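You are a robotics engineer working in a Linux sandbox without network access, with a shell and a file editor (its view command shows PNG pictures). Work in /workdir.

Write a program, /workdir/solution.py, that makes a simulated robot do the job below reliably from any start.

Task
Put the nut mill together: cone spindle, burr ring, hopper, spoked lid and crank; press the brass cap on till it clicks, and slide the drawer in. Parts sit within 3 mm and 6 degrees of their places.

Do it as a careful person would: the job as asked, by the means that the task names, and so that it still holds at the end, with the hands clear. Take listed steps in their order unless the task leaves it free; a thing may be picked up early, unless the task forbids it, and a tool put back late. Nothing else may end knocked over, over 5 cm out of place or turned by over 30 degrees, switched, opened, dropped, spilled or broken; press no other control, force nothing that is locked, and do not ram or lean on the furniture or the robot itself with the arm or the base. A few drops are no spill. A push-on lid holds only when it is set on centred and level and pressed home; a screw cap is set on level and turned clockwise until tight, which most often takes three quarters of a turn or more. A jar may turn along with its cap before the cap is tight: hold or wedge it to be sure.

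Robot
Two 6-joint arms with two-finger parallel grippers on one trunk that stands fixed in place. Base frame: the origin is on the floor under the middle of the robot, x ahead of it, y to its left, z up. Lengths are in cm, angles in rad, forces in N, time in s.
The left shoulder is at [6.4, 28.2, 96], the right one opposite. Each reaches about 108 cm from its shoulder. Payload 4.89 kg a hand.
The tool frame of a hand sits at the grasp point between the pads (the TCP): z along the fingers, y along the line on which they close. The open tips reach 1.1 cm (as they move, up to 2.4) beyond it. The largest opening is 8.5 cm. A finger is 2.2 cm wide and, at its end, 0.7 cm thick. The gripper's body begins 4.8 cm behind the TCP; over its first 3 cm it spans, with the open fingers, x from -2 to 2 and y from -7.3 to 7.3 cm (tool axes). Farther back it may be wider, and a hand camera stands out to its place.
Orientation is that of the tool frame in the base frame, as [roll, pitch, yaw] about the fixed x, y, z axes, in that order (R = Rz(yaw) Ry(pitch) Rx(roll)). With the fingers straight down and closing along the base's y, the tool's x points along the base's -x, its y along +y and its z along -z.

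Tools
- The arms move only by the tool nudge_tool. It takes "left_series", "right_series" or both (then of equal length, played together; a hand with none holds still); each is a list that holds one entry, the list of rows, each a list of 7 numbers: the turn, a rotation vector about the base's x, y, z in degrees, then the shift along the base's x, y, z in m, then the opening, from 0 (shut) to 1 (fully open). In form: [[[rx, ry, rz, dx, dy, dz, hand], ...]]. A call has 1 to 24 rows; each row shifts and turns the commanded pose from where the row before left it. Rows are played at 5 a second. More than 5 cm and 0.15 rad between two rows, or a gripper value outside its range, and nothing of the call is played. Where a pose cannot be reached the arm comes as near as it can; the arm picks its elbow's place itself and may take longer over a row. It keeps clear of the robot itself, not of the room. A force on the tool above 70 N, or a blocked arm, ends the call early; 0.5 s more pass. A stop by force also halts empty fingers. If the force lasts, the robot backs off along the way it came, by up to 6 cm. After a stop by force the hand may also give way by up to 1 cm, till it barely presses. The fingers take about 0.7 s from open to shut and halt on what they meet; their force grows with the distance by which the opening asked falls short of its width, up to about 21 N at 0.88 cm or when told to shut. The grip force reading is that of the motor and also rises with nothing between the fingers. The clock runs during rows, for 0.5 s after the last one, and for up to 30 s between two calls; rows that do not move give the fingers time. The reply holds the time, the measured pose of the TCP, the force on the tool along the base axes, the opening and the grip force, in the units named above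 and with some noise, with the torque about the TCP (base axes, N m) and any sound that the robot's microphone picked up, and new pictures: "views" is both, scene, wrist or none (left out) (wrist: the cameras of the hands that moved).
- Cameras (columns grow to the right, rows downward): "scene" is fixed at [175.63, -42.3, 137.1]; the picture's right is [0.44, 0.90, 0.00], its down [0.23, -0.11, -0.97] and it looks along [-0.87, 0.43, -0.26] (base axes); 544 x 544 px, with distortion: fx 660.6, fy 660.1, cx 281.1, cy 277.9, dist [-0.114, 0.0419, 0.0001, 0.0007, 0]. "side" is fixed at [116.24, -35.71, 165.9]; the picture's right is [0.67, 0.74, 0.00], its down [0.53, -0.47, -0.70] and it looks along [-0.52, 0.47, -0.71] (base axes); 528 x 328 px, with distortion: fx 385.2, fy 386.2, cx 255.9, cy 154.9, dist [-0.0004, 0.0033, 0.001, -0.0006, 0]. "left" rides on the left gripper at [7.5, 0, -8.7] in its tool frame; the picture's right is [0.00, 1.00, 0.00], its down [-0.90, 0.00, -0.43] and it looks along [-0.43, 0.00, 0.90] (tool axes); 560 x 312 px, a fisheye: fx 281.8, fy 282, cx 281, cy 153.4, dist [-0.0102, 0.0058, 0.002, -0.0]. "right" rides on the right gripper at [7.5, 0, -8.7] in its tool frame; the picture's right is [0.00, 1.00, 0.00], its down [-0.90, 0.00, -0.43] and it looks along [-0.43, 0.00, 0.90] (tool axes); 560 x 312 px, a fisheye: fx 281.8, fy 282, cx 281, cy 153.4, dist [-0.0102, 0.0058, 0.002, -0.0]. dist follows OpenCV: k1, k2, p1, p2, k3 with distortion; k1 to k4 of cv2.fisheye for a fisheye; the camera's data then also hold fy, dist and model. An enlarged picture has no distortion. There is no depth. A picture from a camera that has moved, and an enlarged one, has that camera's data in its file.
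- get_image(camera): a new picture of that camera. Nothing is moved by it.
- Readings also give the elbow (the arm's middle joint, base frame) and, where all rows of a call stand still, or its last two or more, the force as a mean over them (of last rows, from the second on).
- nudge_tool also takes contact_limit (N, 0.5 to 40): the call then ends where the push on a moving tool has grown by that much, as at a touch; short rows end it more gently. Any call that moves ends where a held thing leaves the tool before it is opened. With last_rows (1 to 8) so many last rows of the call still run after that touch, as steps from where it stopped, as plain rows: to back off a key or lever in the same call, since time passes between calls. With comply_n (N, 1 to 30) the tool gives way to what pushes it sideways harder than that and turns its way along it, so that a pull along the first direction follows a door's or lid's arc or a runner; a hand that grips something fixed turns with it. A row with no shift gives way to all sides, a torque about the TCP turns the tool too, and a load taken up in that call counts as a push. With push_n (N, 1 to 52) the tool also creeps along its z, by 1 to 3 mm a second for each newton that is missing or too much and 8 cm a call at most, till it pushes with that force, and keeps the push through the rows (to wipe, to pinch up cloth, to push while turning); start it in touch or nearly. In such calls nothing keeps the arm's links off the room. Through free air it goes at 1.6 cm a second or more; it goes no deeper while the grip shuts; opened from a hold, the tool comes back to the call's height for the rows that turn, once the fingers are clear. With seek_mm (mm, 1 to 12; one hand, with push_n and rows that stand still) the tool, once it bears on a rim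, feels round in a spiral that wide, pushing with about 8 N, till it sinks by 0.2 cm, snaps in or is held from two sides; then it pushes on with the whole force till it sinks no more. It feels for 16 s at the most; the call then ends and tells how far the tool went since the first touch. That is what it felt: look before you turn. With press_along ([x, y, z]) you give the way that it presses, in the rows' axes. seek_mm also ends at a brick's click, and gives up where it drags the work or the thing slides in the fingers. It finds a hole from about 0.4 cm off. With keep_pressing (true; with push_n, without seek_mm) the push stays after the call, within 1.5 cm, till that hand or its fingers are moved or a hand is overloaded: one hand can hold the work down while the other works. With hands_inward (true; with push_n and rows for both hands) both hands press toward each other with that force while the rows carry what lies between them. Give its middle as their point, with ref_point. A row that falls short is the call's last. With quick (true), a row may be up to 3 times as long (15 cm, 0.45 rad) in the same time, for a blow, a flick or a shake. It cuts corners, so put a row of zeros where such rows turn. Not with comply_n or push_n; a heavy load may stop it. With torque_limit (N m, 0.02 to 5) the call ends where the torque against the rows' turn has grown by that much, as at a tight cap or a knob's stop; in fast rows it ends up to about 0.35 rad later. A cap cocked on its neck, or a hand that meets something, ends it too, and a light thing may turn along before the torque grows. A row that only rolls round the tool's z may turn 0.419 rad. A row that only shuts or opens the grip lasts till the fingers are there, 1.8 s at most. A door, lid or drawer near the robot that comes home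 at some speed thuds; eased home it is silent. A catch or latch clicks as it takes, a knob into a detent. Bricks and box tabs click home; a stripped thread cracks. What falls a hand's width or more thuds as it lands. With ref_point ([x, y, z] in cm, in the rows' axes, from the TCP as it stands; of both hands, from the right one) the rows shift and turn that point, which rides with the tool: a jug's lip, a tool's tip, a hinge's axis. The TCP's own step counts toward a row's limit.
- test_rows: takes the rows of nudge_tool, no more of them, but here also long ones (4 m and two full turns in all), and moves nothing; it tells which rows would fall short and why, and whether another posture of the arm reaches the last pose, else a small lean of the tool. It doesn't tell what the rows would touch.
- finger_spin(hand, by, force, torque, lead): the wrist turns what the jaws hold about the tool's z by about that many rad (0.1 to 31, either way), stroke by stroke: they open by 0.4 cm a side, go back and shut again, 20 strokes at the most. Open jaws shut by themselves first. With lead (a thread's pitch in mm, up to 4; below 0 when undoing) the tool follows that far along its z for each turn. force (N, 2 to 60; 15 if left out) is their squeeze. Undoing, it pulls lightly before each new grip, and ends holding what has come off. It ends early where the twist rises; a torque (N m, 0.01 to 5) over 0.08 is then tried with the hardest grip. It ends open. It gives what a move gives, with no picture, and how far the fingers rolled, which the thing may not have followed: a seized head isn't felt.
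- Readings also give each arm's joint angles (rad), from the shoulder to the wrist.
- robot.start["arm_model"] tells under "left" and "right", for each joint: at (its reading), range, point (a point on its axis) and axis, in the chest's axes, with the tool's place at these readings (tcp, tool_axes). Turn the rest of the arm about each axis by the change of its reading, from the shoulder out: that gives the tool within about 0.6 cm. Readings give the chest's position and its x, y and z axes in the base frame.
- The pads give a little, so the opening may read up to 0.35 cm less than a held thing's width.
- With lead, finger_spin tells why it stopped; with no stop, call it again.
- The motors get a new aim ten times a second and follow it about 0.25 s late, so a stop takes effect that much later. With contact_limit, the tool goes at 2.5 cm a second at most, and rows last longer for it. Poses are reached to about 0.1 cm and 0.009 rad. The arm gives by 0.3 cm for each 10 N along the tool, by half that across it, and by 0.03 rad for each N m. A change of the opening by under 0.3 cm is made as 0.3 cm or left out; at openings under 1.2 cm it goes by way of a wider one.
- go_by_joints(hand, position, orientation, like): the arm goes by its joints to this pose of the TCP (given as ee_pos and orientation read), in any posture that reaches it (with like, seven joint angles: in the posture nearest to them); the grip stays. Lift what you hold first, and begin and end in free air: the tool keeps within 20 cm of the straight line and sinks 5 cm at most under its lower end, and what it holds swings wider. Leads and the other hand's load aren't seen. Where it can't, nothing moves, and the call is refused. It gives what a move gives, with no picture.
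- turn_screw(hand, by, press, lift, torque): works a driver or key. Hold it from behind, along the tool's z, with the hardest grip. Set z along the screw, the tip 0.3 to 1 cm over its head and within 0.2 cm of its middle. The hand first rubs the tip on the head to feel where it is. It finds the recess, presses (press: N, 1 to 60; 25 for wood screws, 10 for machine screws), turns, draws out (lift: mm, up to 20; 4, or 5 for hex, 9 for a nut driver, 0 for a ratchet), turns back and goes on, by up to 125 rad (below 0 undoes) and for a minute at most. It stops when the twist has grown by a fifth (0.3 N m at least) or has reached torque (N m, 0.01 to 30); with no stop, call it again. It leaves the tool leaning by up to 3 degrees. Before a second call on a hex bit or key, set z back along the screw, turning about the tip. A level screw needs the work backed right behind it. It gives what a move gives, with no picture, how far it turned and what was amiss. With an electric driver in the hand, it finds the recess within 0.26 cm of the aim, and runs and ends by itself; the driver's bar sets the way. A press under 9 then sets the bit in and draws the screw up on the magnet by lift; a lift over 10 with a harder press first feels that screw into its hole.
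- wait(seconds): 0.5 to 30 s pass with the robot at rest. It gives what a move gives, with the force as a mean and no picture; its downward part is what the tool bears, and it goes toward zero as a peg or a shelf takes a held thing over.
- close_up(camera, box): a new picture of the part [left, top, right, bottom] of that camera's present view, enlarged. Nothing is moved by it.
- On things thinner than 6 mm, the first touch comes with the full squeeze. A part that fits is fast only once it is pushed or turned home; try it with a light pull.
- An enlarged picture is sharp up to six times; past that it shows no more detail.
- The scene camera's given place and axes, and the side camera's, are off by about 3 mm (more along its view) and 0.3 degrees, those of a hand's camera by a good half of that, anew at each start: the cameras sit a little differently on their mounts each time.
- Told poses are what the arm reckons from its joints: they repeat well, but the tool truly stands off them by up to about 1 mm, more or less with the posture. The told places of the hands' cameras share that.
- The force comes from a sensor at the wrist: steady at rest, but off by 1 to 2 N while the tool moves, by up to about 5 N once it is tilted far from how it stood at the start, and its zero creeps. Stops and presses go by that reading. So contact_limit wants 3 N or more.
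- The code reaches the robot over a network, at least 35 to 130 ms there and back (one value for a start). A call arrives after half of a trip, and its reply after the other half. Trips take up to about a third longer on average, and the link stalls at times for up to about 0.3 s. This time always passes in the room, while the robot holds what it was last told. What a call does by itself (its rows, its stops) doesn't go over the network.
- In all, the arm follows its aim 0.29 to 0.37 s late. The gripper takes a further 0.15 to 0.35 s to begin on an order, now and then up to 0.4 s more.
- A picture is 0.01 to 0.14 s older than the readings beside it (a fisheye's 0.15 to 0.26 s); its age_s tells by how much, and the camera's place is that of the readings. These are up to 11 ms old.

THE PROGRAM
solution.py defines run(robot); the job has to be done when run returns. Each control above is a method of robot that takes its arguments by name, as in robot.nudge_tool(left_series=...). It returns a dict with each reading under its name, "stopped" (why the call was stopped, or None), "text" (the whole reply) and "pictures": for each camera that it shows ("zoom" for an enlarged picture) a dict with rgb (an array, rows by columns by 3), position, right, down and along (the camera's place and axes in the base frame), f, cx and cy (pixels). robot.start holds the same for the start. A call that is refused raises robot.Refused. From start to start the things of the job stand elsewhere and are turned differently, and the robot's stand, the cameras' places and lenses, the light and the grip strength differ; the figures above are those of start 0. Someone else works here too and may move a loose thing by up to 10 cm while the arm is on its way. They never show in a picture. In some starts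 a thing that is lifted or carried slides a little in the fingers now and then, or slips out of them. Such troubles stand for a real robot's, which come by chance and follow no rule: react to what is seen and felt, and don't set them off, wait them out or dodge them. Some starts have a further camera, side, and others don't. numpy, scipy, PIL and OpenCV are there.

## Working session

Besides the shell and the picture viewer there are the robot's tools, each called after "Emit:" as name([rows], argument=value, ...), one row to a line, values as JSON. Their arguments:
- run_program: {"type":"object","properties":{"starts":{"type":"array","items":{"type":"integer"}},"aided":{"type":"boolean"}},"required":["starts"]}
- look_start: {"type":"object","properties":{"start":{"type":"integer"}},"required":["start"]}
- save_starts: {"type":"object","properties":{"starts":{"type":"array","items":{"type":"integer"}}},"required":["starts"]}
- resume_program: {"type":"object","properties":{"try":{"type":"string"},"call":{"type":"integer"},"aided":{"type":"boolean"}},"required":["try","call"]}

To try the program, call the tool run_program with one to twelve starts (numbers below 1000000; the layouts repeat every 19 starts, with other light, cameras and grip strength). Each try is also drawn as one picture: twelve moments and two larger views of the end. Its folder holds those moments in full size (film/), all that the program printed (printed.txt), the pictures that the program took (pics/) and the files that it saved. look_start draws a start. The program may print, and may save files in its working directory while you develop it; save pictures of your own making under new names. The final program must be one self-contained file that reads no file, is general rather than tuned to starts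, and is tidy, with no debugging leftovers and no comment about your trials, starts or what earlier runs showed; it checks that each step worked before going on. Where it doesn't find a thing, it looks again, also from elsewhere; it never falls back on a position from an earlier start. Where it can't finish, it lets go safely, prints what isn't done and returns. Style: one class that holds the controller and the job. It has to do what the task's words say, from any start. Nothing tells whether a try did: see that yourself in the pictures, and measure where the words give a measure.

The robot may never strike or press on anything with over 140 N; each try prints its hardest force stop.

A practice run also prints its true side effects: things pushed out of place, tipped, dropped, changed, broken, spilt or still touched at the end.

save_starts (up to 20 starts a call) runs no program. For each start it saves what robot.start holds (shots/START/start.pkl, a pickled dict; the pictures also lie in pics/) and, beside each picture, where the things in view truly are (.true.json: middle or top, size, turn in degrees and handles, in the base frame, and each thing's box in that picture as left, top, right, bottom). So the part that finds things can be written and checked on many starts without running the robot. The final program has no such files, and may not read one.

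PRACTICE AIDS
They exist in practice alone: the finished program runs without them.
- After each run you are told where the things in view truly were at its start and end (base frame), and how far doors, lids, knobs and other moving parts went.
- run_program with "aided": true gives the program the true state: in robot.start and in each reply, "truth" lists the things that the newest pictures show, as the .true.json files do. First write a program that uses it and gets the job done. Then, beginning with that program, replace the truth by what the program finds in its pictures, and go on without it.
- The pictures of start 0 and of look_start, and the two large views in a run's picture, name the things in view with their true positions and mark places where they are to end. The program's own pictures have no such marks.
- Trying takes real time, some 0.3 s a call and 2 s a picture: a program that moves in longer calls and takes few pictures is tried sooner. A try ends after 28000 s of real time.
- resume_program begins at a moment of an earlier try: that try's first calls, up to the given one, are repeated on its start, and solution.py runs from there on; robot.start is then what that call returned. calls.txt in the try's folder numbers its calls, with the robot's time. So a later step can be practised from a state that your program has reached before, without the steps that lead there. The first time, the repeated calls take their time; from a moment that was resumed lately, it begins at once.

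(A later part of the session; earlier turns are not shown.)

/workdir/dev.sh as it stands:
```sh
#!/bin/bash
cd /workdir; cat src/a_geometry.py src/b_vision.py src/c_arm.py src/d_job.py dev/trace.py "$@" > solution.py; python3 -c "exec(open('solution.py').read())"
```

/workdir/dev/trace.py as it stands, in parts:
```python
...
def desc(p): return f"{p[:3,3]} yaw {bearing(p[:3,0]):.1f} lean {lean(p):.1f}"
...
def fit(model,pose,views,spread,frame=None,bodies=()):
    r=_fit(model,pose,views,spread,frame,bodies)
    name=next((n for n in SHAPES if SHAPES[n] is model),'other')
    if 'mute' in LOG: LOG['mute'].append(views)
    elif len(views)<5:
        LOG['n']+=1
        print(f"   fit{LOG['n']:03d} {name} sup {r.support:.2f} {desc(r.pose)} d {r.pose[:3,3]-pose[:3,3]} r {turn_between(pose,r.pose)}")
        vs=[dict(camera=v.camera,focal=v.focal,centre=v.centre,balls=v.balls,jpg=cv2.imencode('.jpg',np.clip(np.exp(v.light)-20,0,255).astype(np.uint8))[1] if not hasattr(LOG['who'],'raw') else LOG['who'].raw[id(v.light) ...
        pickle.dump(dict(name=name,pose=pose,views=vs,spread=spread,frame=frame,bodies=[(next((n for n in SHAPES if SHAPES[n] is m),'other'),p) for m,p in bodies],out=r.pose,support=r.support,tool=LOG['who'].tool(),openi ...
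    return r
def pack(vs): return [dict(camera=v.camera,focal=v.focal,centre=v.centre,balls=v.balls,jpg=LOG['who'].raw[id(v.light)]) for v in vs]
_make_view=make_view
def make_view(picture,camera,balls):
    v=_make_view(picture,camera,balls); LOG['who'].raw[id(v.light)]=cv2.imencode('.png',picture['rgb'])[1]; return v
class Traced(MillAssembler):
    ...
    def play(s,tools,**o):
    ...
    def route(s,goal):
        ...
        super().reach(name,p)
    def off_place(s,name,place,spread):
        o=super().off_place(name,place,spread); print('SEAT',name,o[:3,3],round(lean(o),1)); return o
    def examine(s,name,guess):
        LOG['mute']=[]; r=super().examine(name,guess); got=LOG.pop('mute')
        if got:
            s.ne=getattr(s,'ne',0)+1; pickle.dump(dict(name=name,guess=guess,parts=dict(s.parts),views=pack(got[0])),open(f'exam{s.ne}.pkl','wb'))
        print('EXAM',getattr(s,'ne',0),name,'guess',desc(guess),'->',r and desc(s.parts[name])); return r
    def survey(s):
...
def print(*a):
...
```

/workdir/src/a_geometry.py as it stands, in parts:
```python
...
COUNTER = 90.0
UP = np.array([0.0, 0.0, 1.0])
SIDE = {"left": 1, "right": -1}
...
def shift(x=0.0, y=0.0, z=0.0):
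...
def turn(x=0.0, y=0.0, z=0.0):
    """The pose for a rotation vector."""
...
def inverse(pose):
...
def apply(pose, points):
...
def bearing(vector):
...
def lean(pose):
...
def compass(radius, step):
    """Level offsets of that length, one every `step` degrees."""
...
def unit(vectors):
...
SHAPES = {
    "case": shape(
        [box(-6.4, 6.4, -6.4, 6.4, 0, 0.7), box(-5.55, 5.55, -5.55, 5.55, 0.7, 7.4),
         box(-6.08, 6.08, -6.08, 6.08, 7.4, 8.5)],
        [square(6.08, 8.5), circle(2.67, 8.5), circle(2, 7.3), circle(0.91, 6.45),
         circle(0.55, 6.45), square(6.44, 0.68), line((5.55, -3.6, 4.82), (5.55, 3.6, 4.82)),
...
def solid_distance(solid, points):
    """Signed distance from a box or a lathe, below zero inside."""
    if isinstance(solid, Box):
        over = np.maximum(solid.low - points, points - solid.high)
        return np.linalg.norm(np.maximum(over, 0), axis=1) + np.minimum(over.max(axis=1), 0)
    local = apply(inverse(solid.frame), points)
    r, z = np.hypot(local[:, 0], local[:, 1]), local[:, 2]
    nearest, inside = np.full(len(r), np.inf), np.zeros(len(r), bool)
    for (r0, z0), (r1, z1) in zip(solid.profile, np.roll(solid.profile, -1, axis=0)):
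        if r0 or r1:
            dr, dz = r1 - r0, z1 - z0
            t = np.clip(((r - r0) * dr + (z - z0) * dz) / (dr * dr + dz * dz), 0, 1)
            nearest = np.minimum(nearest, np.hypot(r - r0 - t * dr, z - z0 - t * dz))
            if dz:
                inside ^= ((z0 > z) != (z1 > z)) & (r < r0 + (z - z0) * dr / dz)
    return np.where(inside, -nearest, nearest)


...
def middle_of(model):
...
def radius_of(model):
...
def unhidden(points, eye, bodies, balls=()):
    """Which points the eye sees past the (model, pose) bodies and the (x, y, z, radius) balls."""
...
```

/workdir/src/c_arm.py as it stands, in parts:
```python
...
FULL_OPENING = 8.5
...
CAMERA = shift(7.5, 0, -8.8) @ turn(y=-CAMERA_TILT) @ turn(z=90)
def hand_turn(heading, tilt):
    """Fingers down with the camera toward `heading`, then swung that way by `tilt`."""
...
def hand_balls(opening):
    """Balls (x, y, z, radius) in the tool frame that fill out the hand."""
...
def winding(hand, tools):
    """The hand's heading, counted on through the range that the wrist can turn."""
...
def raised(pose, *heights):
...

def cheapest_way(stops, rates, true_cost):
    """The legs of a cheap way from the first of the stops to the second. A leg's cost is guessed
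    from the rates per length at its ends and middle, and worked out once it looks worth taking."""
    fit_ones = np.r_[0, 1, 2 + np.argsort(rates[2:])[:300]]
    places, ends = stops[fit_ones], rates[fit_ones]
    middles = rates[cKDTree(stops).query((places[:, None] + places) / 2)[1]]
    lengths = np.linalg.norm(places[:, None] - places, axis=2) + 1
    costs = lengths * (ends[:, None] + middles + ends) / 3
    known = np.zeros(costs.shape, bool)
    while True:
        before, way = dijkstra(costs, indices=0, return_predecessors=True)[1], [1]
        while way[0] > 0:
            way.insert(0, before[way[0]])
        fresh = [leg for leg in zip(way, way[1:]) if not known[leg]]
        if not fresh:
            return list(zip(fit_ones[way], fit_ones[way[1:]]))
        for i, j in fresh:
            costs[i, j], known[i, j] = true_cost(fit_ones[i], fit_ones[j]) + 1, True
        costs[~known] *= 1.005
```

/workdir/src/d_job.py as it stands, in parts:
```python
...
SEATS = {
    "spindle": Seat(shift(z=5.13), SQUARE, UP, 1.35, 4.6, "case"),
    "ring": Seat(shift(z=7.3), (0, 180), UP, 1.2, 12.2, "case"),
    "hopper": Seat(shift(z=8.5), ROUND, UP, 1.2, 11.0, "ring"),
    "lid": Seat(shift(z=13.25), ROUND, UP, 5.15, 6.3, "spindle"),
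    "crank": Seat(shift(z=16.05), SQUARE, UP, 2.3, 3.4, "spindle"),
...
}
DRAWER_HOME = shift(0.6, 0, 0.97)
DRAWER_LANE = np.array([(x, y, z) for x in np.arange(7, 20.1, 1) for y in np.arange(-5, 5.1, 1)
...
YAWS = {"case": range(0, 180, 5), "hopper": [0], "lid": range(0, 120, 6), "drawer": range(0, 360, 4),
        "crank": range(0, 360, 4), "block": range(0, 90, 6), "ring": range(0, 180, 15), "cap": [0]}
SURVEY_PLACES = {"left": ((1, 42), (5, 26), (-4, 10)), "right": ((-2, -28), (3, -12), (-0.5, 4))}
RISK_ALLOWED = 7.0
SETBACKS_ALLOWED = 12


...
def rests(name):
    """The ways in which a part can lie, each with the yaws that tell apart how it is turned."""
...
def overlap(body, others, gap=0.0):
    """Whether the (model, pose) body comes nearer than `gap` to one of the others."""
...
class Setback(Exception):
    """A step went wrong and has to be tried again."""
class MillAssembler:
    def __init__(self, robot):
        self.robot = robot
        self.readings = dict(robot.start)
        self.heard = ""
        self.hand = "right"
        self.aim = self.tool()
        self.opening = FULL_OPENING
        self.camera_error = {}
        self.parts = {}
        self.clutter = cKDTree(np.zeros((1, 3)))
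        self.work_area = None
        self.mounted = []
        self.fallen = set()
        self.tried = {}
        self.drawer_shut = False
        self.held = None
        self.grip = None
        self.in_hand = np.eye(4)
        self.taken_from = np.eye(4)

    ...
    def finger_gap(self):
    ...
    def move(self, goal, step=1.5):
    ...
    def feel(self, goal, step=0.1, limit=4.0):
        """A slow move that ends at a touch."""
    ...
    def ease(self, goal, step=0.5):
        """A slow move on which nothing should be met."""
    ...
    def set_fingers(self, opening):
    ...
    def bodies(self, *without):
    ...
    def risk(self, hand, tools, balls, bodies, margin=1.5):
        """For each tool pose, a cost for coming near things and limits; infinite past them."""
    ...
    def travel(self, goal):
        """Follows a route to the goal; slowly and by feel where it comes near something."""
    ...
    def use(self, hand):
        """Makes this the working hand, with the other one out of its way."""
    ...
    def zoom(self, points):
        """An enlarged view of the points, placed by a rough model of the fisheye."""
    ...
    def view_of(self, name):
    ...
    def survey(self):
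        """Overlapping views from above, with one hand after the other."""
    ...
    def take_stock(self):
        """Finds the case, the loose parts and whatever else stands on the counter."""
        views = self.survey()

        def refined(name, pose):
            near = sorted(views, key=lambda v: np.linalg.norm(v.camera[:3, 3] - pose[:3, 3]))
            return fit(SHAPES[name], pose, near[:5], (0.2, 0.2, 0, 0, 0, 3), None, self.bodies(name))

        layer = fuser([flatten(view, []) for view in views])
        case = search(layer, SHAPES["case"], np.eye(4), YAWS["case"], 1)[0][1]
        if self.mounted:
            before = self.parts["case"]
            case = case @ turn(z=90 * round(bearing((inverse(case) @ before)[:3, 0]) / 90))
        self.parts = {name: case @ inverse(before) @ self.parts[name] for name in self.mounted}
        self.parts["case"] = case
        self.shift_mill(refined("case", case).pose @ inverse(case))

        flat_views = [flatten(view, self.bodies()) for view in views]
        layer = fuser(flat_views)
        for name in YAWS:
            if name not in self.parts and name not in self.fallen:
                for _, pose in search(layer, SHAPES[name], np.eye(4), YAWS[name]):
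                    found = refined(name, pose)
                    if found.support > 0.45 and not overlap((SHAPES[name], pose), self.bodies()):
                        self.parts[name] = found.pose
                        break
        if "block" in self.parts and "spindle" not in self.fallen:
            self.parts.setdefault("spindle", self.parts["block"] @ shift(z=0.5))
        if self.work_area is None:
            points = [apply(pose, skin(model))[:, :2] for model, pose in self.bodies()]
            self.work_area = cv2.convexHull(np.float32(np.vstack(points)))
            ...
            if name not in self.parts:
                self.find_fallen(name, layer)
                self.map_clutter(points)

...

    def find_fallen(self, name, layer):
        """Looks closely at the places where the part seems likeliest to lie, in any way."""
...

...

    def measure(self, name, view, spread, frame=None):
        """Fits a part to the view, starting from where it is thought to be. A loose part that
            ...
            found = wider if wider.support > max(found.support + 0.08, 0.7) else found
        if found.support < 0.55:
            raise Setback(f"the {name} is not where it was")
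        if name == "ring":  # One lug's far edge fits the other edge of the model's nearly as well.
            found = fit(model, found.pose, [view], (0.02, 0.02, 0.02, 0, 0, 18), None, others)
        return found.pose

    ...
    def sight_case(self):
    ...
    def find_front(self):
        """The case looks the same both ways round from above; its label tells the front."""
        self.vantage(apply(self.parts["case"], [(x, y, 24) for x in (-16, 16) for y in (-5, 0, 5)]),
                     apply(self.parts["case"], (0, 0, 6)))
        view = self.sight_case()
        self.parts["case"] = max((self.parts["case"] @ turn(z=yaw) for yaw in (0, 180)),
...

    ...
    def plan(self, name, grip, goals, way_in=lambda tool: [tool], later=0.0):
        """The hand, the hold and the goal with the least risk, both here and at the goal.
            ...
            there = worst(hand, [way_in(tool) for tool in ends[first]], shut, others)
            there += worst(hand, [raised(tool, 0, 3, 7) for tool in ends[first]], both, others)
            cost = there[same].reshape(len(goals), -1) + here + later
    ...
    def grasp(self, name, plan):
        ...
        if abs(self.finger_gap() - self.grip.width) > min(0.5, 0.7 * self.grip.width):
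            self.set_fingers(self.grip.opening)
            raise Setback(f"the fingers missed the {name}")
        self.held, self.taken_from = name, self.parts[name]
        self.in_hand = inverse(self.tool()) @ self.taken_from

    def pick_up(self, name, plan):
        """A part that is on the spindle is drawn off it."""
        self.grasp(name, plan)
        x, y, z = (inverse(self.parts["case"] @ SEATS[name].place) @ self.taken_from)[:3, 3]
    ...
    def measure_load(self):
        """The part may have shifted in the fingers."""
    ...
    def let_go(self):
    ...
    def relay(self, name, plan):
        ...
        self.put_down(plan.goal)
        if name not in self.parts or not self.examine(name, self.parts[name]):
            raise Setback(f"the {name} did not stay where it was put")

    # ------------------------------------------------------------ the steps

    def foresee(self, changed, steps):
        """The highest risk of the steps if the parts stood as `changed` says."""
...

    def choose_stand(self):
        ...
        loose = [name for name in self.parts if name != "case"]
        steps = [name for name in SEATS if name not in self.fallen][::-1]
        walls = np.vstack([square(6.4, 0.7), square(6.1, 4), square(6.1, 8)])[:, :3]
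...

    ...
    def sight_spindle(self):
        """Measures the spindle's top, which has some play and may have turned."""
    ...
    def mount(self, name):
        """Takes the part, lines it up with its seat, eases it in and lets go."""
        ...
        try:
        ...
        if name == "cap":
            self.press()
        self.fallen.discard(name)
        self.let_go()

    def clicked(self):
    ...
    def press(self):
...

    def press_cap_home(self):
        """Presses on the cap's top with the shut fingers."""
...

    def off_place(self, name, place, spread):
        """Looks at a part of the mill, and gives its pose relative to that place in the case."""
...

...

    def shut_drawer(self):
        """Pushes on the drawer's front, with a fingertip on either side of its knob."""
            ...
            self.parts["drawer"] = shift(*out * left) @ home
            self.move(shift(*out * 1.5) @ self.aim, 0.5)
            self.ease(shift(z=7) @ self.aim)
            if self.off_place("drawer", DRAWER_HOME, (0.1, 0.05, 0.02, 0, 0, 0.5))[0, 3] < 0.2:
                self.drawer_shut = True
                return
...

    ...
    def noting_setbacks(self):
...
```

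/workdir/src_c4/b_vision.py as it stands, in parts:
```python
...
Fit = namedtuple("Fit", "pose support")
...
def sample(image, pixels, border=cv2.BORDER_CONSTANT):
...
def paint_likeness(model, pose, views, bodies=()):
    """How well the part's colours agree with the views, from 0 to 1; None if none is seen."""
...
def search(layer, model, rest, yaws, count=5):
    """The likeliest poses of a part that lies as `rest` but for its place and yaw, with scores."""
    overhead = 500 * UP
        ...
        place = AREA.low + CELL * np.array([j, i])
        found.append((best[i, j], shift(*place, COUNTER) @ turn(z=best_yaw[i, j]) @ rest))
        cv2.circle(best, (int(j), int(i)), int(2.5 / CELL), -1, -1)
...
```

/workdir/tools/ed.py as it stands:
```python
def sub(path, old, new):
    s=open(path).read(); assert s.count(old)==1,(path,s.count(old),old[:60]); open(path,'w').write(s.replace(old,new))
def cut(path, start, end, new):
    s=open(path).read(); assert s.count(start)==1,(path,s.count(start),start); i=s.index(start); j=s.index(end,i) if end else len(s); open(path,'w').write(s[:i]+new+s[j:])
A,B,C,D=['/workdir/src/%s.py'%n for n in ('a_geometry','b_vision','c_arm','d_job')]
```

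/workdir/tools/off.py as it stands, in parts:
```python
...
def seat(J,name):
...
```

```bash
cd /workdir; python3 - <<'E'
exec(open('tools/ed.py').read())
cut(D,'    def find_fallen(self, name, layer):','    def measure(self, name, view, spread, frame=None):','''    def match(self, name, pose, views, spread):
        """Fits a part that may lie in any way. Its colours count toward the support."""
        model, others = SHAPES[name], self.bodies(name)
        frame = shift(*apply(pose, middle_of(model))) @ turn(z=bearing(pose[:3, 2]))
        found = fit(model, pose, views, spread, frame, others)
        if overlap((model, found.pose), others, -0.4):
            return Fit(found.pose, 0.0)
        paint = paint_likeness(model, found.pose, views, others) or 0.0
        return Fit(found.pose, found.support * (0.6 + 0.4 * paint))

    def find_lost(self, name, views, layer):
        """Looks closely at the places where the part seems likeliest to lie, in any way."""
        model, tried, best = SHAPES[name], [], Fit(np.eye(4), 0.0)
        leads = [pose for rest, yaws in rests(name) for pose in search(layer, model, rest, yaws, 4)]
        leads += [self.parts["case"] @ SEATS[name].place] * (name == self.next_part())
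        if name == "spindle" and "block" in self.parts:
            leads.append(self.parts["block"] @ IN_THE_BLOCK)
        leads = [self.match(name, pose, nearest(views, pose), (0.2, 0.2, 0, 0, 0, 3)) for pose in leads]
        for pose, _ in sorted(leads, key=by_support):
            place = apply(pose, middle_of(model))
            if all(np.linalg.norm((place - other)[:2]) > 2 for other in tried):
                tried.append(place)
                best = min(best, self.examine(name, pose), key=by_support)
                if best.support > 0.72 or len(tried) == 4:
                    break
        if best.support < SURELY_THERE:
            raise Setback(f"the {name} is not to be seen")
        self.parts[name] = best.pose

    def examine(self, name, guess):
        """Fits the part, in all the ways it can lie, to views of that place from several sides."""
        model, others, views = SHAPES[name], self.bodies(name), []
        self.parts[name], place = guess, apply(guess, middle_of(model))
        eyes = np.vstack([place + compass(r, 30) + h * UP for r, h in ((7, 18), (12, 18), (8, 26))])
        eyes = eyes[[unhidden(place[None], eye, others)[0] for eye in eyes]]
        while len(eyes) and len(views) < 3 and self.vantage(eyes, place):
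            views.append(self.zoom(place + compass(radius_of(model) + 1.5, 45)))
            eyes = eyes[np.linalg.norm((eyes - views[-1].camera[:3, 3])[:, :2], axis=1) > 9]
        del self.parts[name]
        if not views:
            return Fit(guess, 0.0)
        seeds = [guess] + [shift(*place[:2], COUNTER) @ turn(z=yaw) @ rest for rest, yaws in rests(name)
                           for yaw in yaws[::max(1, len(yaws) // 12)]]
        rough = sorted((self.match(name, seed, views, (0.6, 0.6, 0.05, 0, 0, 8)) for seed in seeds),
                       key=by_support)
        return min((self.match(name, pose, views, (0.1, 0.1, 0.1, 6, 4, 3)) for pose, _ in rough[:5]),
                   key=by_support)

    def vantage(self, eyes, point):
        """Takes a hand's camera to the handiest of the places, with the point in its view.
        Returns whether one of them can be reached."""
        options = []
        tools = np.array([shift(*eye) @ hand_turn(heading, tilt) @ shift(*-CAMERA[:3, 3])
                          for eye in eyes for heading in ROUND for tilt in (0, 25, 45, 60)])
        seen = unit(np.array([apply(inverse(tool @ CAMERA), point) for tool in tools]))
        off = np.hypot(seen[:, 0] / 0.5, (seen[:, 1] + 0.1) / 0.25)
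        tools, off = tools[off < 1], off[off < 1]
        for hand in SIDE:
            balls = np.vstack([hand_balls(FULL_OPENING), hand_balls(self.readings[hand + "_opening"])])
            cost = self.risk(hand, tools, balls + [0, 0, 0, 0.7], self.bodies(), 2.5)
            swing = winding(hand, tools) - winding(hand, self.aim[None])
            cost += 0.3 * off ** 2 + (np.abs(swing) / 150 if hand == self.hand else 1.5)
            options.append((cost.min(), hand, tools[cost.argmin()]))
        cost, hand, tool = min(options, key=lambda option: option[0])
        if np.isfinite(cost):
            self.use(hand)
            self.travel(tool)
            if self.opening < FULL_OPENING:
                self.set_fingers(FULL_OPENING)
        return np.isfinite(cost)

''')
sub(D,'''        if found.support < 0.55:
            raise Setback(f"the {name} is not where it was")
''','''        if found.support < 0.55:
            self.lost.add(name)
            raise Setback(f"the {name} is not where it was")
''')
sub(D,'''        self.vantage(apply(self.parts["case"], [(x, y, 24) for x in (-16, 16) for y in (-5, 0, 5)]),
                     apply(self.parts["case"], (0, 0, 6)))
''','''        eyes = [(x, y, z) for x in (-16, 16) for y in (-5, 0, 5) for z in (24, 28)]
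        if not self.vantage(apply(self.parts["case"], eyes), apply(self.parts["case"], (0, 0, 6))):
            raise Setback("the front of the case is not to be seen")
''')
sub(D,'''            near = sorted(views, key=lambda v: np.linalg.norm(v.camera[:3, 3] - pose[:3, 3]))
            return fit(SHAPES[name], pose, near[:5], (0.2, 0.2, 0, 0, 0, 3), None, self.bodies(name))
''','''            spread = 0.2, 0.2, 0, 0, 0, 3
            return fit(SHAPES[name], pose, nearest(views, pose), spread, None, self.bodies(name))
''')
sub(D,'YAWS["case"], 1)[0][1]','YAWS["case"], 1)[0]')
sub(D,'for _, pose in search(layer, SHAPES[name], np.eye(4), YAWS[name]):','for pose in search(layer, SHAPES[name], np.eye(4), YAWS[name]):')
sub(D,'self.parts["block"] @ shift(z=0.5))','self.parts["block"] @ IN_THE_BLOCK)')
sub(D,'self.find_fallen(name, layer)','self.find_lost(name, views, layer)')
sub(D,'''        if name not in self.parts or not self.examine(name, self.parts[name]):
            raise Setback(f"the {name} did not stay where it was put")
''','''        self.lost.add(name)
        found = self.examine(name, self.parts.get(name, plan.goal))
        if found.support < SURELY_THERE:
            raise Setback(f"the {name} did not stay where it was put")
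        self.parts[name] = found.pose
''')
sub(D,'[name for name in SEATS if name not in self.fallen][::-1]','[name for name in SEATS if lean(self.parts[name]) < 30][::-1]')
sub(D,'''    def foresee(self, changed, steps):''','''    def next_part(self):
        return next((name for name in SEATS if name not in self.mounted), None)

    def foresee(self, changed, steps):''')
sub(D,'RISK_ALLOWED = 7.0\n','RISK_ALLOWED = 7.0\nSURELY_THERE = 0.63\n')
sub(D,'DRAWER_HOME = ','IN_THE_BLOCK = shift(z=0.5)\nDRAWER_HOME = ')
s=open(D).read().replace('self.fallen','self.lost'); open(D,'w').write(s)
sub(B,'''    """The likeliest poses of a part that lies as `rest` but for its place and yaw, with scores."""''','''    """The likeliest poses of a part that lies as `rest` but for its place and yaw."""''')
sub(B,'found.append((best[i, j], shift(*place, COUNTER) @ turn(z=best_yaw[i, j]) @ rest))','found.append(shift(*place, COUNTER) @ turn(z=best_yaw[i, j]) @ rest)')
sub(B,'''def make_view(picture''','''def by_support(found):
    """A key that sorts the best fit first."""
    return -found.support


def nearest(views, pose):
    return sorted(views, key=lambda view: np.linalg.norm((view.camera - pose)[:3, 3]))[:5]


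def make_view(picture''')
sub(A,'''    nearest, inside = np.full(len(r), np.inf), np.zeros(len(r), bool)''','''    least, inside = np.full(len(r), np.inf), np.zeros(len(r), bool)''')
sub(A,'nearest = np.minimum(nearest, np.hypot','least = np.minimum(least, np.hypot')
sub(A,'np.where(inside, -nearest, nearest)','np.where(inside, -least, least)')
T='/workdir/dev/trace.py'
sub(T,"'->',r and desc(s.parts[name])); return r","'-> %.2f'%r.support,desc(r.pose)); return r")
sub(T,"parts=dict(s.parts),views=pack(got[0]))","parts=dict(s.parts),out=r.pose,support=r.support,views=pack(got[0]))")
E
cat > dev/drop.py <<'E'
# induced drops: the fingers open during a carry
import random
_travel=Traced.travel
def dtravel(s,goal):
    if not hasattr(s,'rng'):
        s.rng=random.Random(int(abs(s.robot.start['left_ee_pos'][0]*1000))+DROPSEED); s.todrop=set(s.rng.sample(DROPS,min(len(DROPS),NDROPS)))
    if s.held in s.todrop:
        s.todrop.discard(s.held); r=s.route(goal)
        mill=s.parts['case'][:2,3]; far=[i for i in range(len(r)) if np.linalg.norm(apply(r[i]@s.in_hand,middle_of(SHAPES[s.held]))[:2]-mill)>DROPFAR]
        i=s.rng.choice(far) if far else 0
        s.play([*r[:i+1],r[i]])
        if DROPTILT:
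            c=shift(*apply(s.aim@s.in_hand,middle_of(SHAPES[s.held])))
            s.move(shift(z=2)@c@turn(*s.aim[:3,1]*DROPTILT*s.rng.choice((-1,1)))@inverse(c)@s.aim)
        n,s.held=s.held,None; s.set_fingers(s.finger_gap()+1.2); s.held=n; s.set_fingers(0.0)
    _travel(s,goal)
Traced.travel=dtravel
SETBACKS_ALLOWED=8
E
cat > /tmp/cfg.py <<'E'
DROPS=['spindle','ring','hopper','lid','crank','cap','drawer']; NDROPS=2; DROPSEED=0; DROPFAR=12; DROPTILT=0
E
./dev.sh; rm -f log.txt; cp -r src src_c5
```

```text
(no output)
```

Emit:
run_program(starts=[5,16,1,8,0,6])

```text
start 5: the program ran to its end; ended at 593 s after 258 calls; force stops 0; side effects: none; picture: runs/021_start5/film.png
truly, at the start (base frame, cm): nut mill case middle [69.3, 6.2, 94.2], turned -98.0 degrees; cone spindle middle [75.8, 24.8, 97.1], turned -116.0 degrees; burr ring middle [55.6, -4.4, 91.2], turned -62.0 degrees; hopper middle [74.0, -8.4, 92.7], turned -94.0 degrees; spoked lid middle [59.1, -18.2, 91.3], turned -79.0 degrees; crank middle [64.0, 37.6, 92.0], turned -125.0 degrees; mill drawer middle [61.7, 24.8, 92.2], turned 103.0 degrees; brass cap middle [59.0, 9.2, 90.9], turned -111.0 degrees
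truly, at the end (base frame, cm): nut mill case middle [69.3, 6.2, 94.2], turned -98.0 degrees; cone spindle middle [69.2, 6.0, 101.7], turned -97.0 degrees; burr ring middle [69.3, 6.1, 98.5], turned -97.0 degrees; hopper middle [69.3, 6.1, 101.2], turned -88.0 degrees; spoked lid middle [69.2, 6.0, 104.6], turned -82.0 degrees; crank middle [68.7, 1.7, 107.7], turned -97.0 degrees; mill drawer middle [66.8, 6.6, 93.2], turned -98.0 degrees; brass cap middle [69.2, 5.8, 108.3], turned -119.0 degrees
truly, parts that move: hanging ring turns from -80 (shut) to 80 (open) degrees: -0 at the start, -0 to -0 on the way, -0 at the end; kitchen scale tare button slides from 0 (shut) to 2 (open) mm: -0 at the start, -0 to -0 on the way, -0 at the end

start 16: the program ran to its end; ended at 833 s after 390 calls; force stops 0; side effects: none; picture: runs/021_start16/film.png
truly, at the start (base frame, cm): nut mill case middle [87.7, 17.7, 94.2], turned -86.0 degrees; cone spindle middle [93.7, 33.4, 97.1], turned -111.0 degrees; burr ring middle [72.0, 10.5, 91.2], turned 97.0 degrees; hopper middle [89.1, 2.0, 92.7], turned -93.0 degrees; spoked lid middle [75.4, -9.6, 91.3], turned -157.0 degrees; crank middle [73.5, 52.0, 92.0], turned -124.0 degrees; mill drawer middle [78.4, 37.4, 92.2], turned -72.0 degrees; brass cap middle [72.6, 20.7, 90.9], turned 49.0 degrees
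truly, at the end (base frame, cm): nut mill case middle [87.8, 17.7, 94.2], turned -86.0 degrees; cone spindle middle [87.8, 17.6, 101.7], turned -73.0 degrees; burr ring middle [87.8, 17.7, 98.5], turned 94.0 degrees; hopper middle [87.8, 17.6, 101.2], turned -91.0 degrees; spoked lid middle [87.8, 17.6, 104.6], turned -171.0 degrees; crank middle [89.0, 13.5, 107.8], turned -73.0 degrees; mill drawer middle [81.1, 17.2, 93.2], turned -86.0 degrees; brass cap middle [87.9, 17.5, 108.3], turned 51.0 degrees
truly, parts that move: kitchen scale tare button slides from 0 (shut) to 2 (open) mm: -0 at the start, -0 to -0 on the way, -0 at the end
t530 Setback: the hand met something.
t602 Setback: no hand can take the drawer to its place.
t695 Setback: no hand can take the drawer to its place.
t795 Setback: no hand can take the drawer to its place.
t833 Not done: mounting the drawer, shutting the drawer

start 1: the program ran to its end; ended at 762 s after 333 calls; force stops 0; side effects: none; picture: runs/021_start1/film.png
truly, at the start (base frame, cm): nut mill case middle [80.0, 14.3, 94.2], turned -84.0 degrees; cone spindle middle [82.6, 30.9, 97.1], turned -104.0 degrees; burr ring middle [66.4, 19.2, 91.2], turned 50.0 degrees; hopper middle [79.7, -3.1, 92.7], turned 77.0 degrees; spoked lid middle [73.0, -18.2, 91.3], turned -28.0 degrees; crank middle [68.5, 33.0, 92.0], turned 77.0 degrees; mill drawer middle [75.3, 51.5, 92.2], turned 61.0 degrees; brass cap middle [76.5, 37.8, 90.9], turned -138.0 degrees
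truly, at the end (base frame, cm): nut mill case middle [80.0, 14.3, 94.2], turned -84.0 degrees; cone spindle middle [80.0, 14.3, 101.7], turned -88.0 degrees; burr ring middle [80.0, 14.3, 98.5], turned 97.0 degrees; hopper middle [80.0, 14.3, 101.2], turned 84.0 degrees; spoked lid middle [80.0, 14.3, 104.6], turned -16.0 degrees; crank middle [79.8, 18.6, 107.8], turned 92.0 degrees; mill drawer middle [77.5, 13.9, 93.2], turned -84.0 degrees; brass cap middle [80.0, 14.4, 108.3], turned -137.0 degrees
truly, parts that move: kitchen scale tare button slides from 0 (shut) to 2 (open) mm: -0 at the start, -0 to -0 on the way, -0 at the end
t331 !SLIP lid at [ 72.17  -1.21 107.08] yaw 6.8 lean 0.4 case [79.98 14.47] heard thud
t331 Setback: the lid slipped out of the fingers.

start 8: the program ran to its end; ended at 658 s after 273 calls; force stops 0; side effects: none; picture: runs/021_start8/film.png
truly, at the start (base frame, cm): nut mill case middle [75.7, -3.6, 94.2], turned 93.0 degrees; cone spindle middle [80.5, 15.8, 97.1], turned -61.0 degrees; burr ring middle [61.8, -1.5, 91.2], turned 138.0 degrees; hopper middle [77.8, -21.8, 92.7], turned -17.0 degrees; spoked lid middle [64.1, -18.4, 91.3], turned 170.0 degrees; crank middle [67.1, 25.3, 92.0], turned 124.0 degrees; mill drawer middle [66.2, 11.2, 92.2], turned 97.0 degrees; brass cap middle [59.7, 34.4, 90.9], turned -179.0 degrees
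truly, at the end (base frame, cm): nut mill case middle [73.9, -5.4, 94.2], turned -167.0 degrees; cone spindle middle [73.8, -5.4, 101.7], turned -79.0 degrees; burr ring middle [73.9, -5.4, 98.5], turned -167.0 degrees; hopper middle [73.8, -5.4, 101.2], turned -21.0 degrees; spoked lid middle [73.8, -5.4, 104.6], turned 171.0 degrees; crank middle [69.6, -6.2, 107.8], turned -169.0 degrees; mill drawer middle [73.3, -2.9, 93.2], turned -167.0 degrees; brass cap middle [73.6, -5.4, 108.3], turned -173.0 degrees
truly, parts that move: kitchen scale tare button slides from 0 (shut) to 2 (open) mm: -0 at the start, -0 to -0 on the way, -0 at the end

start 0: the program ran to its end; ended at 643 s after 274 calls; force stops 0; side effects: none; picture: runs/021_start0/film.png
truly, at the start (base frame, cm): nut mill case middle [77.4, 12.2, 94.2], turned 154.0 degrees; cone spindle middle [80.7, 29.7, 97.1], turned -103.0 degrees; burr ring middle [85.3, -11.2, 91.2], turned 180.0 degrees; hopper middle [71.7, -3.0, 92.7], turned -90.0 degrees; spoked lid middle [70.2, -16.5, 91.3], turned 57.0 degrees; crank middle [71.1, 29.6, 92.0], turned 109.0 degrees; mill drawer middle [74.5, 49.8, 92.2], turned 117.0 degrees; brass cap middle [91.2, 15.6, 90.9], turned 156.0 degrees; spindle block middle [80.7, 29.7, 90.9], turned -103.0 degrees
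truly, at the end (base frame, cm): nut mill case middle [77.7, 12.4, 94.2], turned -147.0 degrees; cone spindle middle [77.7, 12.3, 101.7], turned -147.0 degrees; burr ring middle [77.8, 12.4, 98.5], turned -147.0 degrees; hopper middle [77.7, 12.3, 101.2], turned -85.0 degrees; spoked lid middle [77.7, 12.3, 104.6], turned 60.0 degrees; crank middle [74.1, 10.0, 107.8], turned -147.0 degrees; mill drawer middle [76.3, 14.5, 93.2], turned -147.0 degrees; brass cap middle [77.6, 12.3, 108.3], turned 159.0 degrees
truly, parts that move: kitchen scale tare button slides from 0 (shut) to 2 (open) mm: -0 at the start, -0 to -0 on the way, -0 at the end

start 6: the program ran to its end; ended at 981 s after 414 calls; force stops 0; side effects: none; picture: runs/021_start6/film.png
truly, at the start (base frame, cm): nut mill case middle [82.5, 4.7, 94.2], turned -89.0 degrees; cone spindle middle [83.7, 23.7, 97.1], turned -76.0 degrees; burr ring middle [70.3, -4.0, 91.2], turned 49.0 degrees; hopper middle [87.9, -16.2, 92.7], turned 84.0 degrees; spoked lid middle [73.5, -19.3, 91.3], turned -147.0 degrees; crank middle [78.3, 41.3, 92.0], turned -93.0 degrees; mill drawer middle [70.9, 24.3, 92.2], turned 23.0 degrees; brass cap middle [93.0, 6.9, 90.9], turned 21.0 degrees
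truly, at the end (base frame, cm): nut mill case middle [82.3, 0.5, 94.2], turned -88.0 degrees; cone spindle middle [82.2, 0.4, 101.7], turned -88.0 degrees; burr ring middle [82.2, 0.5, 98.5], turned 93.0 degrees; hopper middle [82.2, 0.5, 101.2], turned 87.0 degrees; spoked lid middle [82.2, 0.4, 104.6], turned -133.0 degrees; crank middle [82.3, -3.8, 107.8], turned -88.0 degrees; mill drawer middle [79.7, 0.3, 93.2], turned -88.0 degrees; brass cap middle [82.2, 0.3, 108.3], turned 16.0 degrees
truly, parts that move: kitchen scale tare button slides from 0 (shut) to 2 (open) mm: -0 at the start, -0 to -0 on the way, -0 at the end
t266 Setback: the ring is not where it was.
t570 !SLIP lid at [ 79.85 -16.77 101.78] yaw 3.6 lean 0.4 case [82.43  0.53] heard 
t570 Setback: the lid slipped out of the fingers.
```

```bash
cd /workdir; for s in 5 8 6; do echo == $s; grep -E "SEAT" runs/021_start$s/log.txt | tr '\n' ';'; echo; done; sed -n '/PLAN lid/,$p' runs/021_start5/log.txt | cut -c1-135 | head -42; sed -n '/PLAN drawer/,/STOCK/p' runs/021_start16/log.txt | cut -c1-150| head -20
```

```text
== 5
SEAT spindle [ 0.02  0.02 -0.01] 0.1;SEAT ring [-0.02  0.02 -0.01] 0.4;SEAT hopper [-0.04  0.   -0.03] 0.2;SEAT lid [0.02 0.09 0.02] 0.2;SEAT crank [0.06 0.22 0.07] 4.9;SEAT drawer [-0.   -0.05 -0.02] 0.0;
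== 8
SEAT spindle [-0.01  0.03 -0.03] 0.0;SEAT ring [-0.02 -0.01  0.02] 0.3;SEAT hopper [-0.02 -0.    0.02] 0.2;SEAT lid [0.06 0.13 0.07] 0.2;SEAT crank [ 0.09  0.1  -0.13] 5.0;SEAT drawer [-0.02 -0.01 -0.02] 0.0;
== 6
SEAT spindle [0.02 0.02 0.04] 0.0;SEAT ring [-0.    0.02 -0.01] 0.4;SEAT hopper [0.04 0.06 0.05] 0.3;SEAT lid [0.09 0.06 0.06] 0.0;SEAT crank [0.03 0.14 0.01] 3.4;SEAT drawer [-0.05  0.07 -0.01] 0.0;
PLAN lid t312 right head 116->112 tilt 25->25 cost 1.2 goal [ 69.16   6.38 103.28] yaw 67.4 lean 0.0
   fit036 lid sup 0.94 [ 59.07 -18.02  90.  ] yaw 70.5 lean 0.0 d [ 0.05 -0.06  0.  ] r [-0.    0.   -0.98]
   fit037 lid sup 0.91 [ 59.07 -18.    89.99] yaw 70.6 lean 0.0 d [ 0.01  0.02 -0.01] r [-0.    0.    0.13]
   fit038 lid sup 0.93 [ 59.11 -17.96  92.98] yaw 70.5 lean 0.2 d [ 0.05 -0.    0.01] r [-0.1   0.17 -0.16]
   fit039 lid sup 0.91 [ 69.92   4.6  109.58] yaw 67.0 lean 0.1 d [-0.02  0.02 -0.03] r [-0.01  0.13 -0.4 ]
   fit040 spindle sup 0.92 [69.13  6.37 95.15] yaw 82.9 lean 0.2 d [ 0.   -0.01 -0.  ] r [-0.    0.03  0.5 ]
   fit041 spindle sup 0.91 [69.13  6.37 95.15] yaw 82.9 lean 0.2 d [-0. -0. -0.] r [-0.    0.01  0.01]
   t367 [4.0] stop=in row 11 (right hand): touch p [ 69.28   5.86 107.25] off [ 0.02 -0.07  0.23] F [0.8, -0.3, -0.3] T [0.11, 0.13, 0.
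   fit042 case sup 0.99 [69.19  6.37 90.01] yaw 172.5 lean 0.0 d [ 0.03 -0.01 -0.02] r [0.   0.   0.05]
   fit043 lid sup 0.90 [ 69.16   6.28 103.28] yaw 67.8 lean 0.2 d [-0.02 -0.02  0.02] r [-0.15  0.18 -0.19]
SEAT lid [0.02 0.09 0.02] 0.2
   fit044 spindle sup 0.90 [69.14  6.36 95.13] yaw 81.4 lean 0.2 d [-0.02  0.01  0.01] r [ 0.06  0.08 -1.57]
   fit045 spindle sup 0.90 [69.13  6.37 95.14] yaw 81.3 lean 0.3 d [-0.01  0.01  0.01] r [ 0.04  0.04 -0.02]
PLAN crank t373 left head 39->66 tilt 25->25 cost 4.1 goal [ 69.19   6.36 106.07] yaw -98.7 lean 0.0
   fit046 crank sup 0.92 [66.4  40.88 90.04] yaw -125.4 lean 0.0 d [0.05 0.18 0.04] r [-0.    0.    0.19]
   fit047 crank sup 1.00 [66.42 40.91 90.03] yaw -125.4 lean 0.0 d [ 0.02  0.03 -0.01] r [ 0.   -0.    0.01]
   fit048 crank sup 0.96 [66.44 40.9  93.03] yaw -125.0 lean 0.8 d [ 0.03 -0.02  0.02] r [ 0.7  -0.39  0.43]
   fit049 crank sup 0.96 [ 68.33   4.56 109.4 ] yaw -98.9 lean 0.3 d [-0.03  0.03 -0.  ] r [ 0.33 -0.32 -0.01]
   fit050 spindle sup 0.89 [69.26  6.06 95.14] yaw 83.0 lean 0.0 d [ 0.13 -0.31 -0.  ] r [-0.07 -0.27  1.71]
   fit051 spindle sup 0.93 [69.28  6.08 95.14] yaw 83.1 lean 0.1 d [0.02 0.02 0.  ] r [ 0.09 -0.09  0.02]
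   t432 [4.0] stop=in row 6 (left hand): touch p [ 69.08   5.7  109.32] off [0.   0.03 0.22] F [-0.7, 0.2, -1.8] T [0.14, -0.17, -0.06]
   fit052 case sup 1.00 [69.34  6.12 90.01] yaw 172.4 lean 0.0 d [ 0.08  0.05 -0.01] r [-0.    0.   -0.04]
   fit053 crank sup 0.90 [ 69.25   5.91 106.13] yaw -98.0 lean 4.9 d [-0.03 -0.18  0.09] r [ 4.75 -1.02 -0.72]
SEAT crank [0.06 0.22 0.07] 4.9
PLAN cap t437 left head 15->8 tilt 25->25 cost 2.8 goal [ 69.34   6.11 107.53] yaw -7.0 lean 0.0
   fit054 cap sup 0.99 [58.98  9.07 89.98] yaw 0.0 lean 0.0 d [ 0.06  0.17 -0.02] r [ 0. -0.  0.]
   fit055 cap sup 1.00 [59.    9.04 89.99] yaw 0.0 lean 0.0 d [ 0.02 -0.02  0.01] r [ 0. -0. -0.]
   fit056 cap sup 0.97 [59.06  8.98 93.06] yaw 0.2 lean 0.3 d [ 0.03 -0.07  0.06] r [-0.18 -0.21  0.22]
   fit057 cap sup 0.96 [ 67.37   5.87 109.46] yaw -6.6 lean 0.2 d [-0.02  0.02 -0.04] r [-0.24 -0.13  0.05]
   fit058 spindle sup 0.88 [69.22  5.72 95.12] yaw 81.9 lean 0.1 d [-0.13 -0.41  0.  ] r [ 0.03  0.12 -1.11]
   fit059 spindle sup 0.92 [69.24  5.75 95.12] yaw 81.8 lean 0.2 d [0.02 0.03 0.  ] r [ 0.11 -0.07 -0.1 ]
   t473 [4.0] stop=in row 15 (left hand): touch p [ 68.8    5.73 110.4 ] off [0.02 0.03 0.27] F [-0.4, 0.2, -0.4] T [-0.01, -0.15, -0.0
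   t475 [10, [0, 0, -1]] stop=None p [ 68.76   5.8  110.25] off [-0.03  0.08 -0.16] F [-0.7, 1.7, 9.1] T [0.08, -0.25, -0.04] op 2.07
   >> heard snap
PLAN drawer t483 left head 193->-8 tilt 25->25 cost 5.2 goal [64.08  6.39 91.15] yaw 172.4 lean 0.0
   fit060 drawer sup 0.99 [59.72 24.3  89.96] yaw 12.6 lean 0.0 d [-0.08  0.14 -0.04] r [-0.    0.   -0.03]
   fit061 drawer sup 0.99 [59.73 24.32 89.93] yaw 12.6 lean 0.0 d [ 0.01  0.02 -0.03] r [0.   0.   0.01]
   fit062 drawer sup 0.94 [59.72 24.35 92.88] yaw 12.5 lean 0.2 d [ 0.01  0.06 -0.01] r [ 0.06  0.21 -0.13]
   fit063 drawer sup 0.91 [55.7   7.4  94.12] yaw 172.4 lean 0.3 d [-0.08 -0.06  0.01] r [ 0.01 -0.18  0.03]
   fit064 case sup 0.95 [69.04  6.02 90.08] yaw 172.4 lean 0.0 d [-0.19  0.32  0.08] r [ 0.    0.   -0.07]
PLAN drawer t542 right head -7->-8 tilt 35->35 cost 0.9 goal [69.73  5.93 91.05] yaw 172.4 lean 0.0
   fit065 drawer sup 0.65 [63.81  7.11 91.15] yaw 172.6 lean 0.3 d [-0.42  0.29 -0.11] r [-0.   -0.    0.08]
PLAN drawer t479 left head 18->4 tilt 25->25 cost 6.7 goal [82.64 17.   91.11] yaw -175.6 lean 0.0
   fit060 drawer sup 0.99 [80.21 37.94 89.97] yaw -161.7 lean 0.0 d [-0.02  0.11 -0.03] r [ 0.   -0.    0.08]
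   fit061 drawer sup 0.99 [80.21 37.98 89.96] yaw -161.7 lean 0.0 d [ 0.    0.04 -0.01] r [ 0.   -0.   -0.05]
   fit062 drawer sup 0.98 [80.16 37.89 92.9 ] yaw -161.6 lean 0.1 d [-0.07 -0.09  0.01] r [ 0.02 -0.28  0.05]
   fit063 drawer sup 0.96 [74.31 16.36 94.11] yaw -175.7 lean 0.3 d [ 0.03  0.08 -0.  ] r [-0.12 -0.03  0.03]
   fit064 case sup 0.95 [88.05 17.68 89.93] yaw -175.6 lean 0.0 d [ 0.22  0.29 -0.03] r [ 0.   -0.    0.01]
   t530 [6.0] stop=in row 11 (left hand): touch p [80.26 17.21 97.84] off [-0.03  0.02 -3.09] F [0.7, -0.5, -1.5] T [0.09, 0.0, 0.05] op 8.51
Setback: the hand met something.
STOCK cpu 25.3 t 601.9 {'left': array([0.18, 0.01, 0.16]), 'right': array([ 0.09, -0.08, -0.04])}
PLAN drawer t602 left head -89->180 tilt 0->0 cost inf goal [74.93 36.59 90.  ] yaw 0.0 lean 0.0
Setback: no hand can take the drawer to its place.
STOCK cpu 32.7 t 694.9 {'left': array([0.18, 0.01, 0.16]), 'right': array([ 0.09, -0.08, -0.04])}
PLAN drawer t695 left head -89->180 tilt 0->0 cost inf goal [74.94 36.51 90.  ] yaw 0.0 lean 0.0
Setback: no hand can take the drawer to its place.
STOCK cpu 32.6 t 795.4 {'left': array([0.18, 0.01, 0.16]), 'right': array([ 0.09, -0.08, -0.04])}
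PLAN drawer t795 left head -89->180 tilt 0->0 cost inf goal [74.95 36.55 90.  ] yaw 0.0 lean 0.0
Setback: no hand can take the drawer to its place.
Not done: mounting the drawer, shutting the drawer
```

```bash
cd /workdir; python3 - <<'E'
exec(open('tools/ed.py').read())
sub(C,'''def cheapest_way(''','''def way_out(tool):
    """The poses by which the hand leaves a part: back along its fingers, then up."""
    back = tool @ shift(z=-4)
    return [tool, tool @ shift(z=-2), back, shift(z=7 - (back - tool)[2, 3]) @ back]


def cheapest_way(''')
sub(D,'''[raised(tool, 0, 3, 7) for tool in ends[first]]''','''[way_out(tool) for tool in ends[first]]''')
sub(D,'''        self.set_fingers(self.grip.opening)
        self.ease(shift(z=7) @ self.aim)

    def insert(''','''        self.set_fingers(self.grip.opening)
        self.withdraw()

    def withdraw(self):
        for tool in way_out(self.aim)[2:]:
            self.ease(tool)

    def insert(''')
sub(D,'''        self.press()
        self.ease(shift(z=7) @ self.aim)
''','''        self.press()
        self.withdraw()
''')
sub(D,'''            self.move(shift(*out * 1.5) @ self.aim, 0.5)
            self.ease(shift(z=7) @ self.aim)
''','''            self.move(shift(*out * 0.8) @ self.aim, 0.4)
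            self.withdraw()
''')
sub(D,'''        self.lost = set()
''','''        self.lost = set()
        self.last_seen = {}
''')
sub(D,'''        views = self.survey()

''','''        views = self.survey()
        self.last_seen.update(self.parts)

''')
sub(D,'''            before = self.parts["case"]
            case = case @ turn(z=90 * round(bearing((inverse(case) @ before)[:3, 0]) / 90))
        self.parts = {name: case @ inverse(before) @ self.parts[name] for name in self.mounted}
        self.parts["case"] = case
''','''            before = self.parts["case"]
            case = case @ turn(z=90 * round(bearing((inverse(case) @ before)[:3, 0]) / 90))
        self.parts = {name: case @ inverse(before) @ self.parts[name] for name in self.mounted}
        self.parts["case"] = case
''')
sub(D,'found.support > 0.45 and not overlap','found.support > 0.58 and not overlap')
sub(D,'''        leads += [self.parts["case"] @ SEATS[name].place] * (name == self.next_part())
''','''        if name in self.last_seen:
            leads.append(self.last_seen[name])
        if name == self.next_part():
            leads.append(self.parts["case"] @ SEATS[name].place)
''')
sub(D,'''                self.lost.add(name)
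                del self.parts[name]
''','''                del self.parts[name]
''')
sub(D,'''        self.held, self.taken_from = name, self.parts[name]
''','''        self.lost.add(name)
        self.held, self.taken_from = name, self.parts[name]
''')
sub(D,'''        self.lost.add(name)
        found = self.examine(name, self.parts.get''','''        found = self.examine(name, self.parts.get''')
sub(D,'''            self.lost.add(self.held)
''','')
sub(D,'''            self.press()
        self.lost.discard(name)
        self.let_go()
''','''            self.press()
            self.centre_top()
        self.let_go()
''')
sub(D,'''    def press_cap_home(self):''','''    def centre_top(self):
        """The crank's weight leans the spindle to the end of its play, so the cap is drawn a
        little past the mill's axis, to the other side."""
        self.measure_load()
        self.sight_case()
        wanted = self.parts["case"][:2, 3] - 0.2 * self.parts["crank"][:2, 0]
        self.feel(shift(*wanted - self.parts["cap"][:2, 3]) @ self.aim, 0.05)

    def press_cap_home(self):''')
cut(D,'    def off_place(self, name, place, spread):','    def shut_drawer(self):','''    def inspect(self, name, spread):
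        """Measures the case and then a part on it, along the case's axes."""
        self.sight_case()
        frame = shift(*self.parts[name][:3, 3]) @ turn(z=bearing(self.parts["case"][:3, 0]))
        self.parts[name] = self.measure(name, self.view_of(name), spread, frame)

    def off_place(self, name, place):
        return inverse(self.parts["case"] @ place) @ self.parts[name]

    def seated(self, name):
        """Whether the part was last seen in its seat. The cap and the drawer have yet to go home."""
        off = self.off_place(name, SEATS[name].place)
        slack = {"cap": (0.5, 0.5, 1.0), "drawer": (5.0, 0.5, 0.5)}.get(name, (0.45, 0.45, 0.3))
        return (np.abs(off[:3, 3]) < slack).all() and lean(off) < 8

    def install(self, name):
        """Mounts a part until it is seen to sit in its place."""
        for _ in range(3):
            if not self.seated(name):
                self.mount(name)
                if name != "drawer":
                    self.inspect(name, (0.15, 0.15, 0.12, 1.5, 1.5, 2))
        if not self.seated(name):
            raise Setback(f"the {name} does not sit in its place")
        if name == "cap" and not self.clicked():
            self.press_cap_home()
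        self.mounted.append(name)

''')
sub(D,'''            if self.off_place("drawer", DRAWER_HOME, (0.1, 0.05, 0.02, 0, 0, 0.5))[0, 3] < 0.2:
''','''            self.inspect("drawer", (0.1, 0.05, 0.02, 0, 0, 0.5))
            if self.off_place("drawer", DRAWER_HOME)[0, 3] < 0.2:
''')
sub(D,'''                    self.inspect(name, (0.15, 0.15, 0.12, 1.5, 1.5, 2))
''','''                    self.inspect(name, (0.15, 0.15, 0.12, 1.5, 1.5, 2))
                if name == "lid":
                    self.sight_spindle()
''')
T='/workdir/dev/trace.py'
cut(T,'    def off_place(s,name,place,spread):','    def examine(','''    def inspect(s,name,spread):
        super().inspect(name,spread); o=s.off_place(name,DRAWER_HOME if name=='drawer' else SEATS[name].place); print('SEAT',name,o[:3,3],round(lean(o),1))
''')
sub(T,"    elif len(views)<5:","    elif len(views)==5: print(f'   far {name} {r.support:.2f}')\n    else:")
E
grep -n "lost" src/d_job.py
```

```text
123:        self.lost = set()
375:            if name not in self.parts and name not in self.lost:
381:        if "block" in self.parts and "spindle" not in self.lost:
390:                self.find_lost(name, views, layer)
410:    def find_lost(self, name, views, layer):
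484:            self.lost.add(name)
575:        self.lost.add(name)
```

```bash
cd /workdir; python3 - <<'E'
exec(open('tools/ed.py').read())
s=open(D).read().replace('self.lost','self.disturbed'); open(D,'w').write(s)
sub(D,'''            self.press()
            self.centre_top()
''','''            self.press()
            with self.noting_setbacks():
                self.centre_top()
''')
E
./dev.sh; rm -f log.txt
```

```text
(no output)
```

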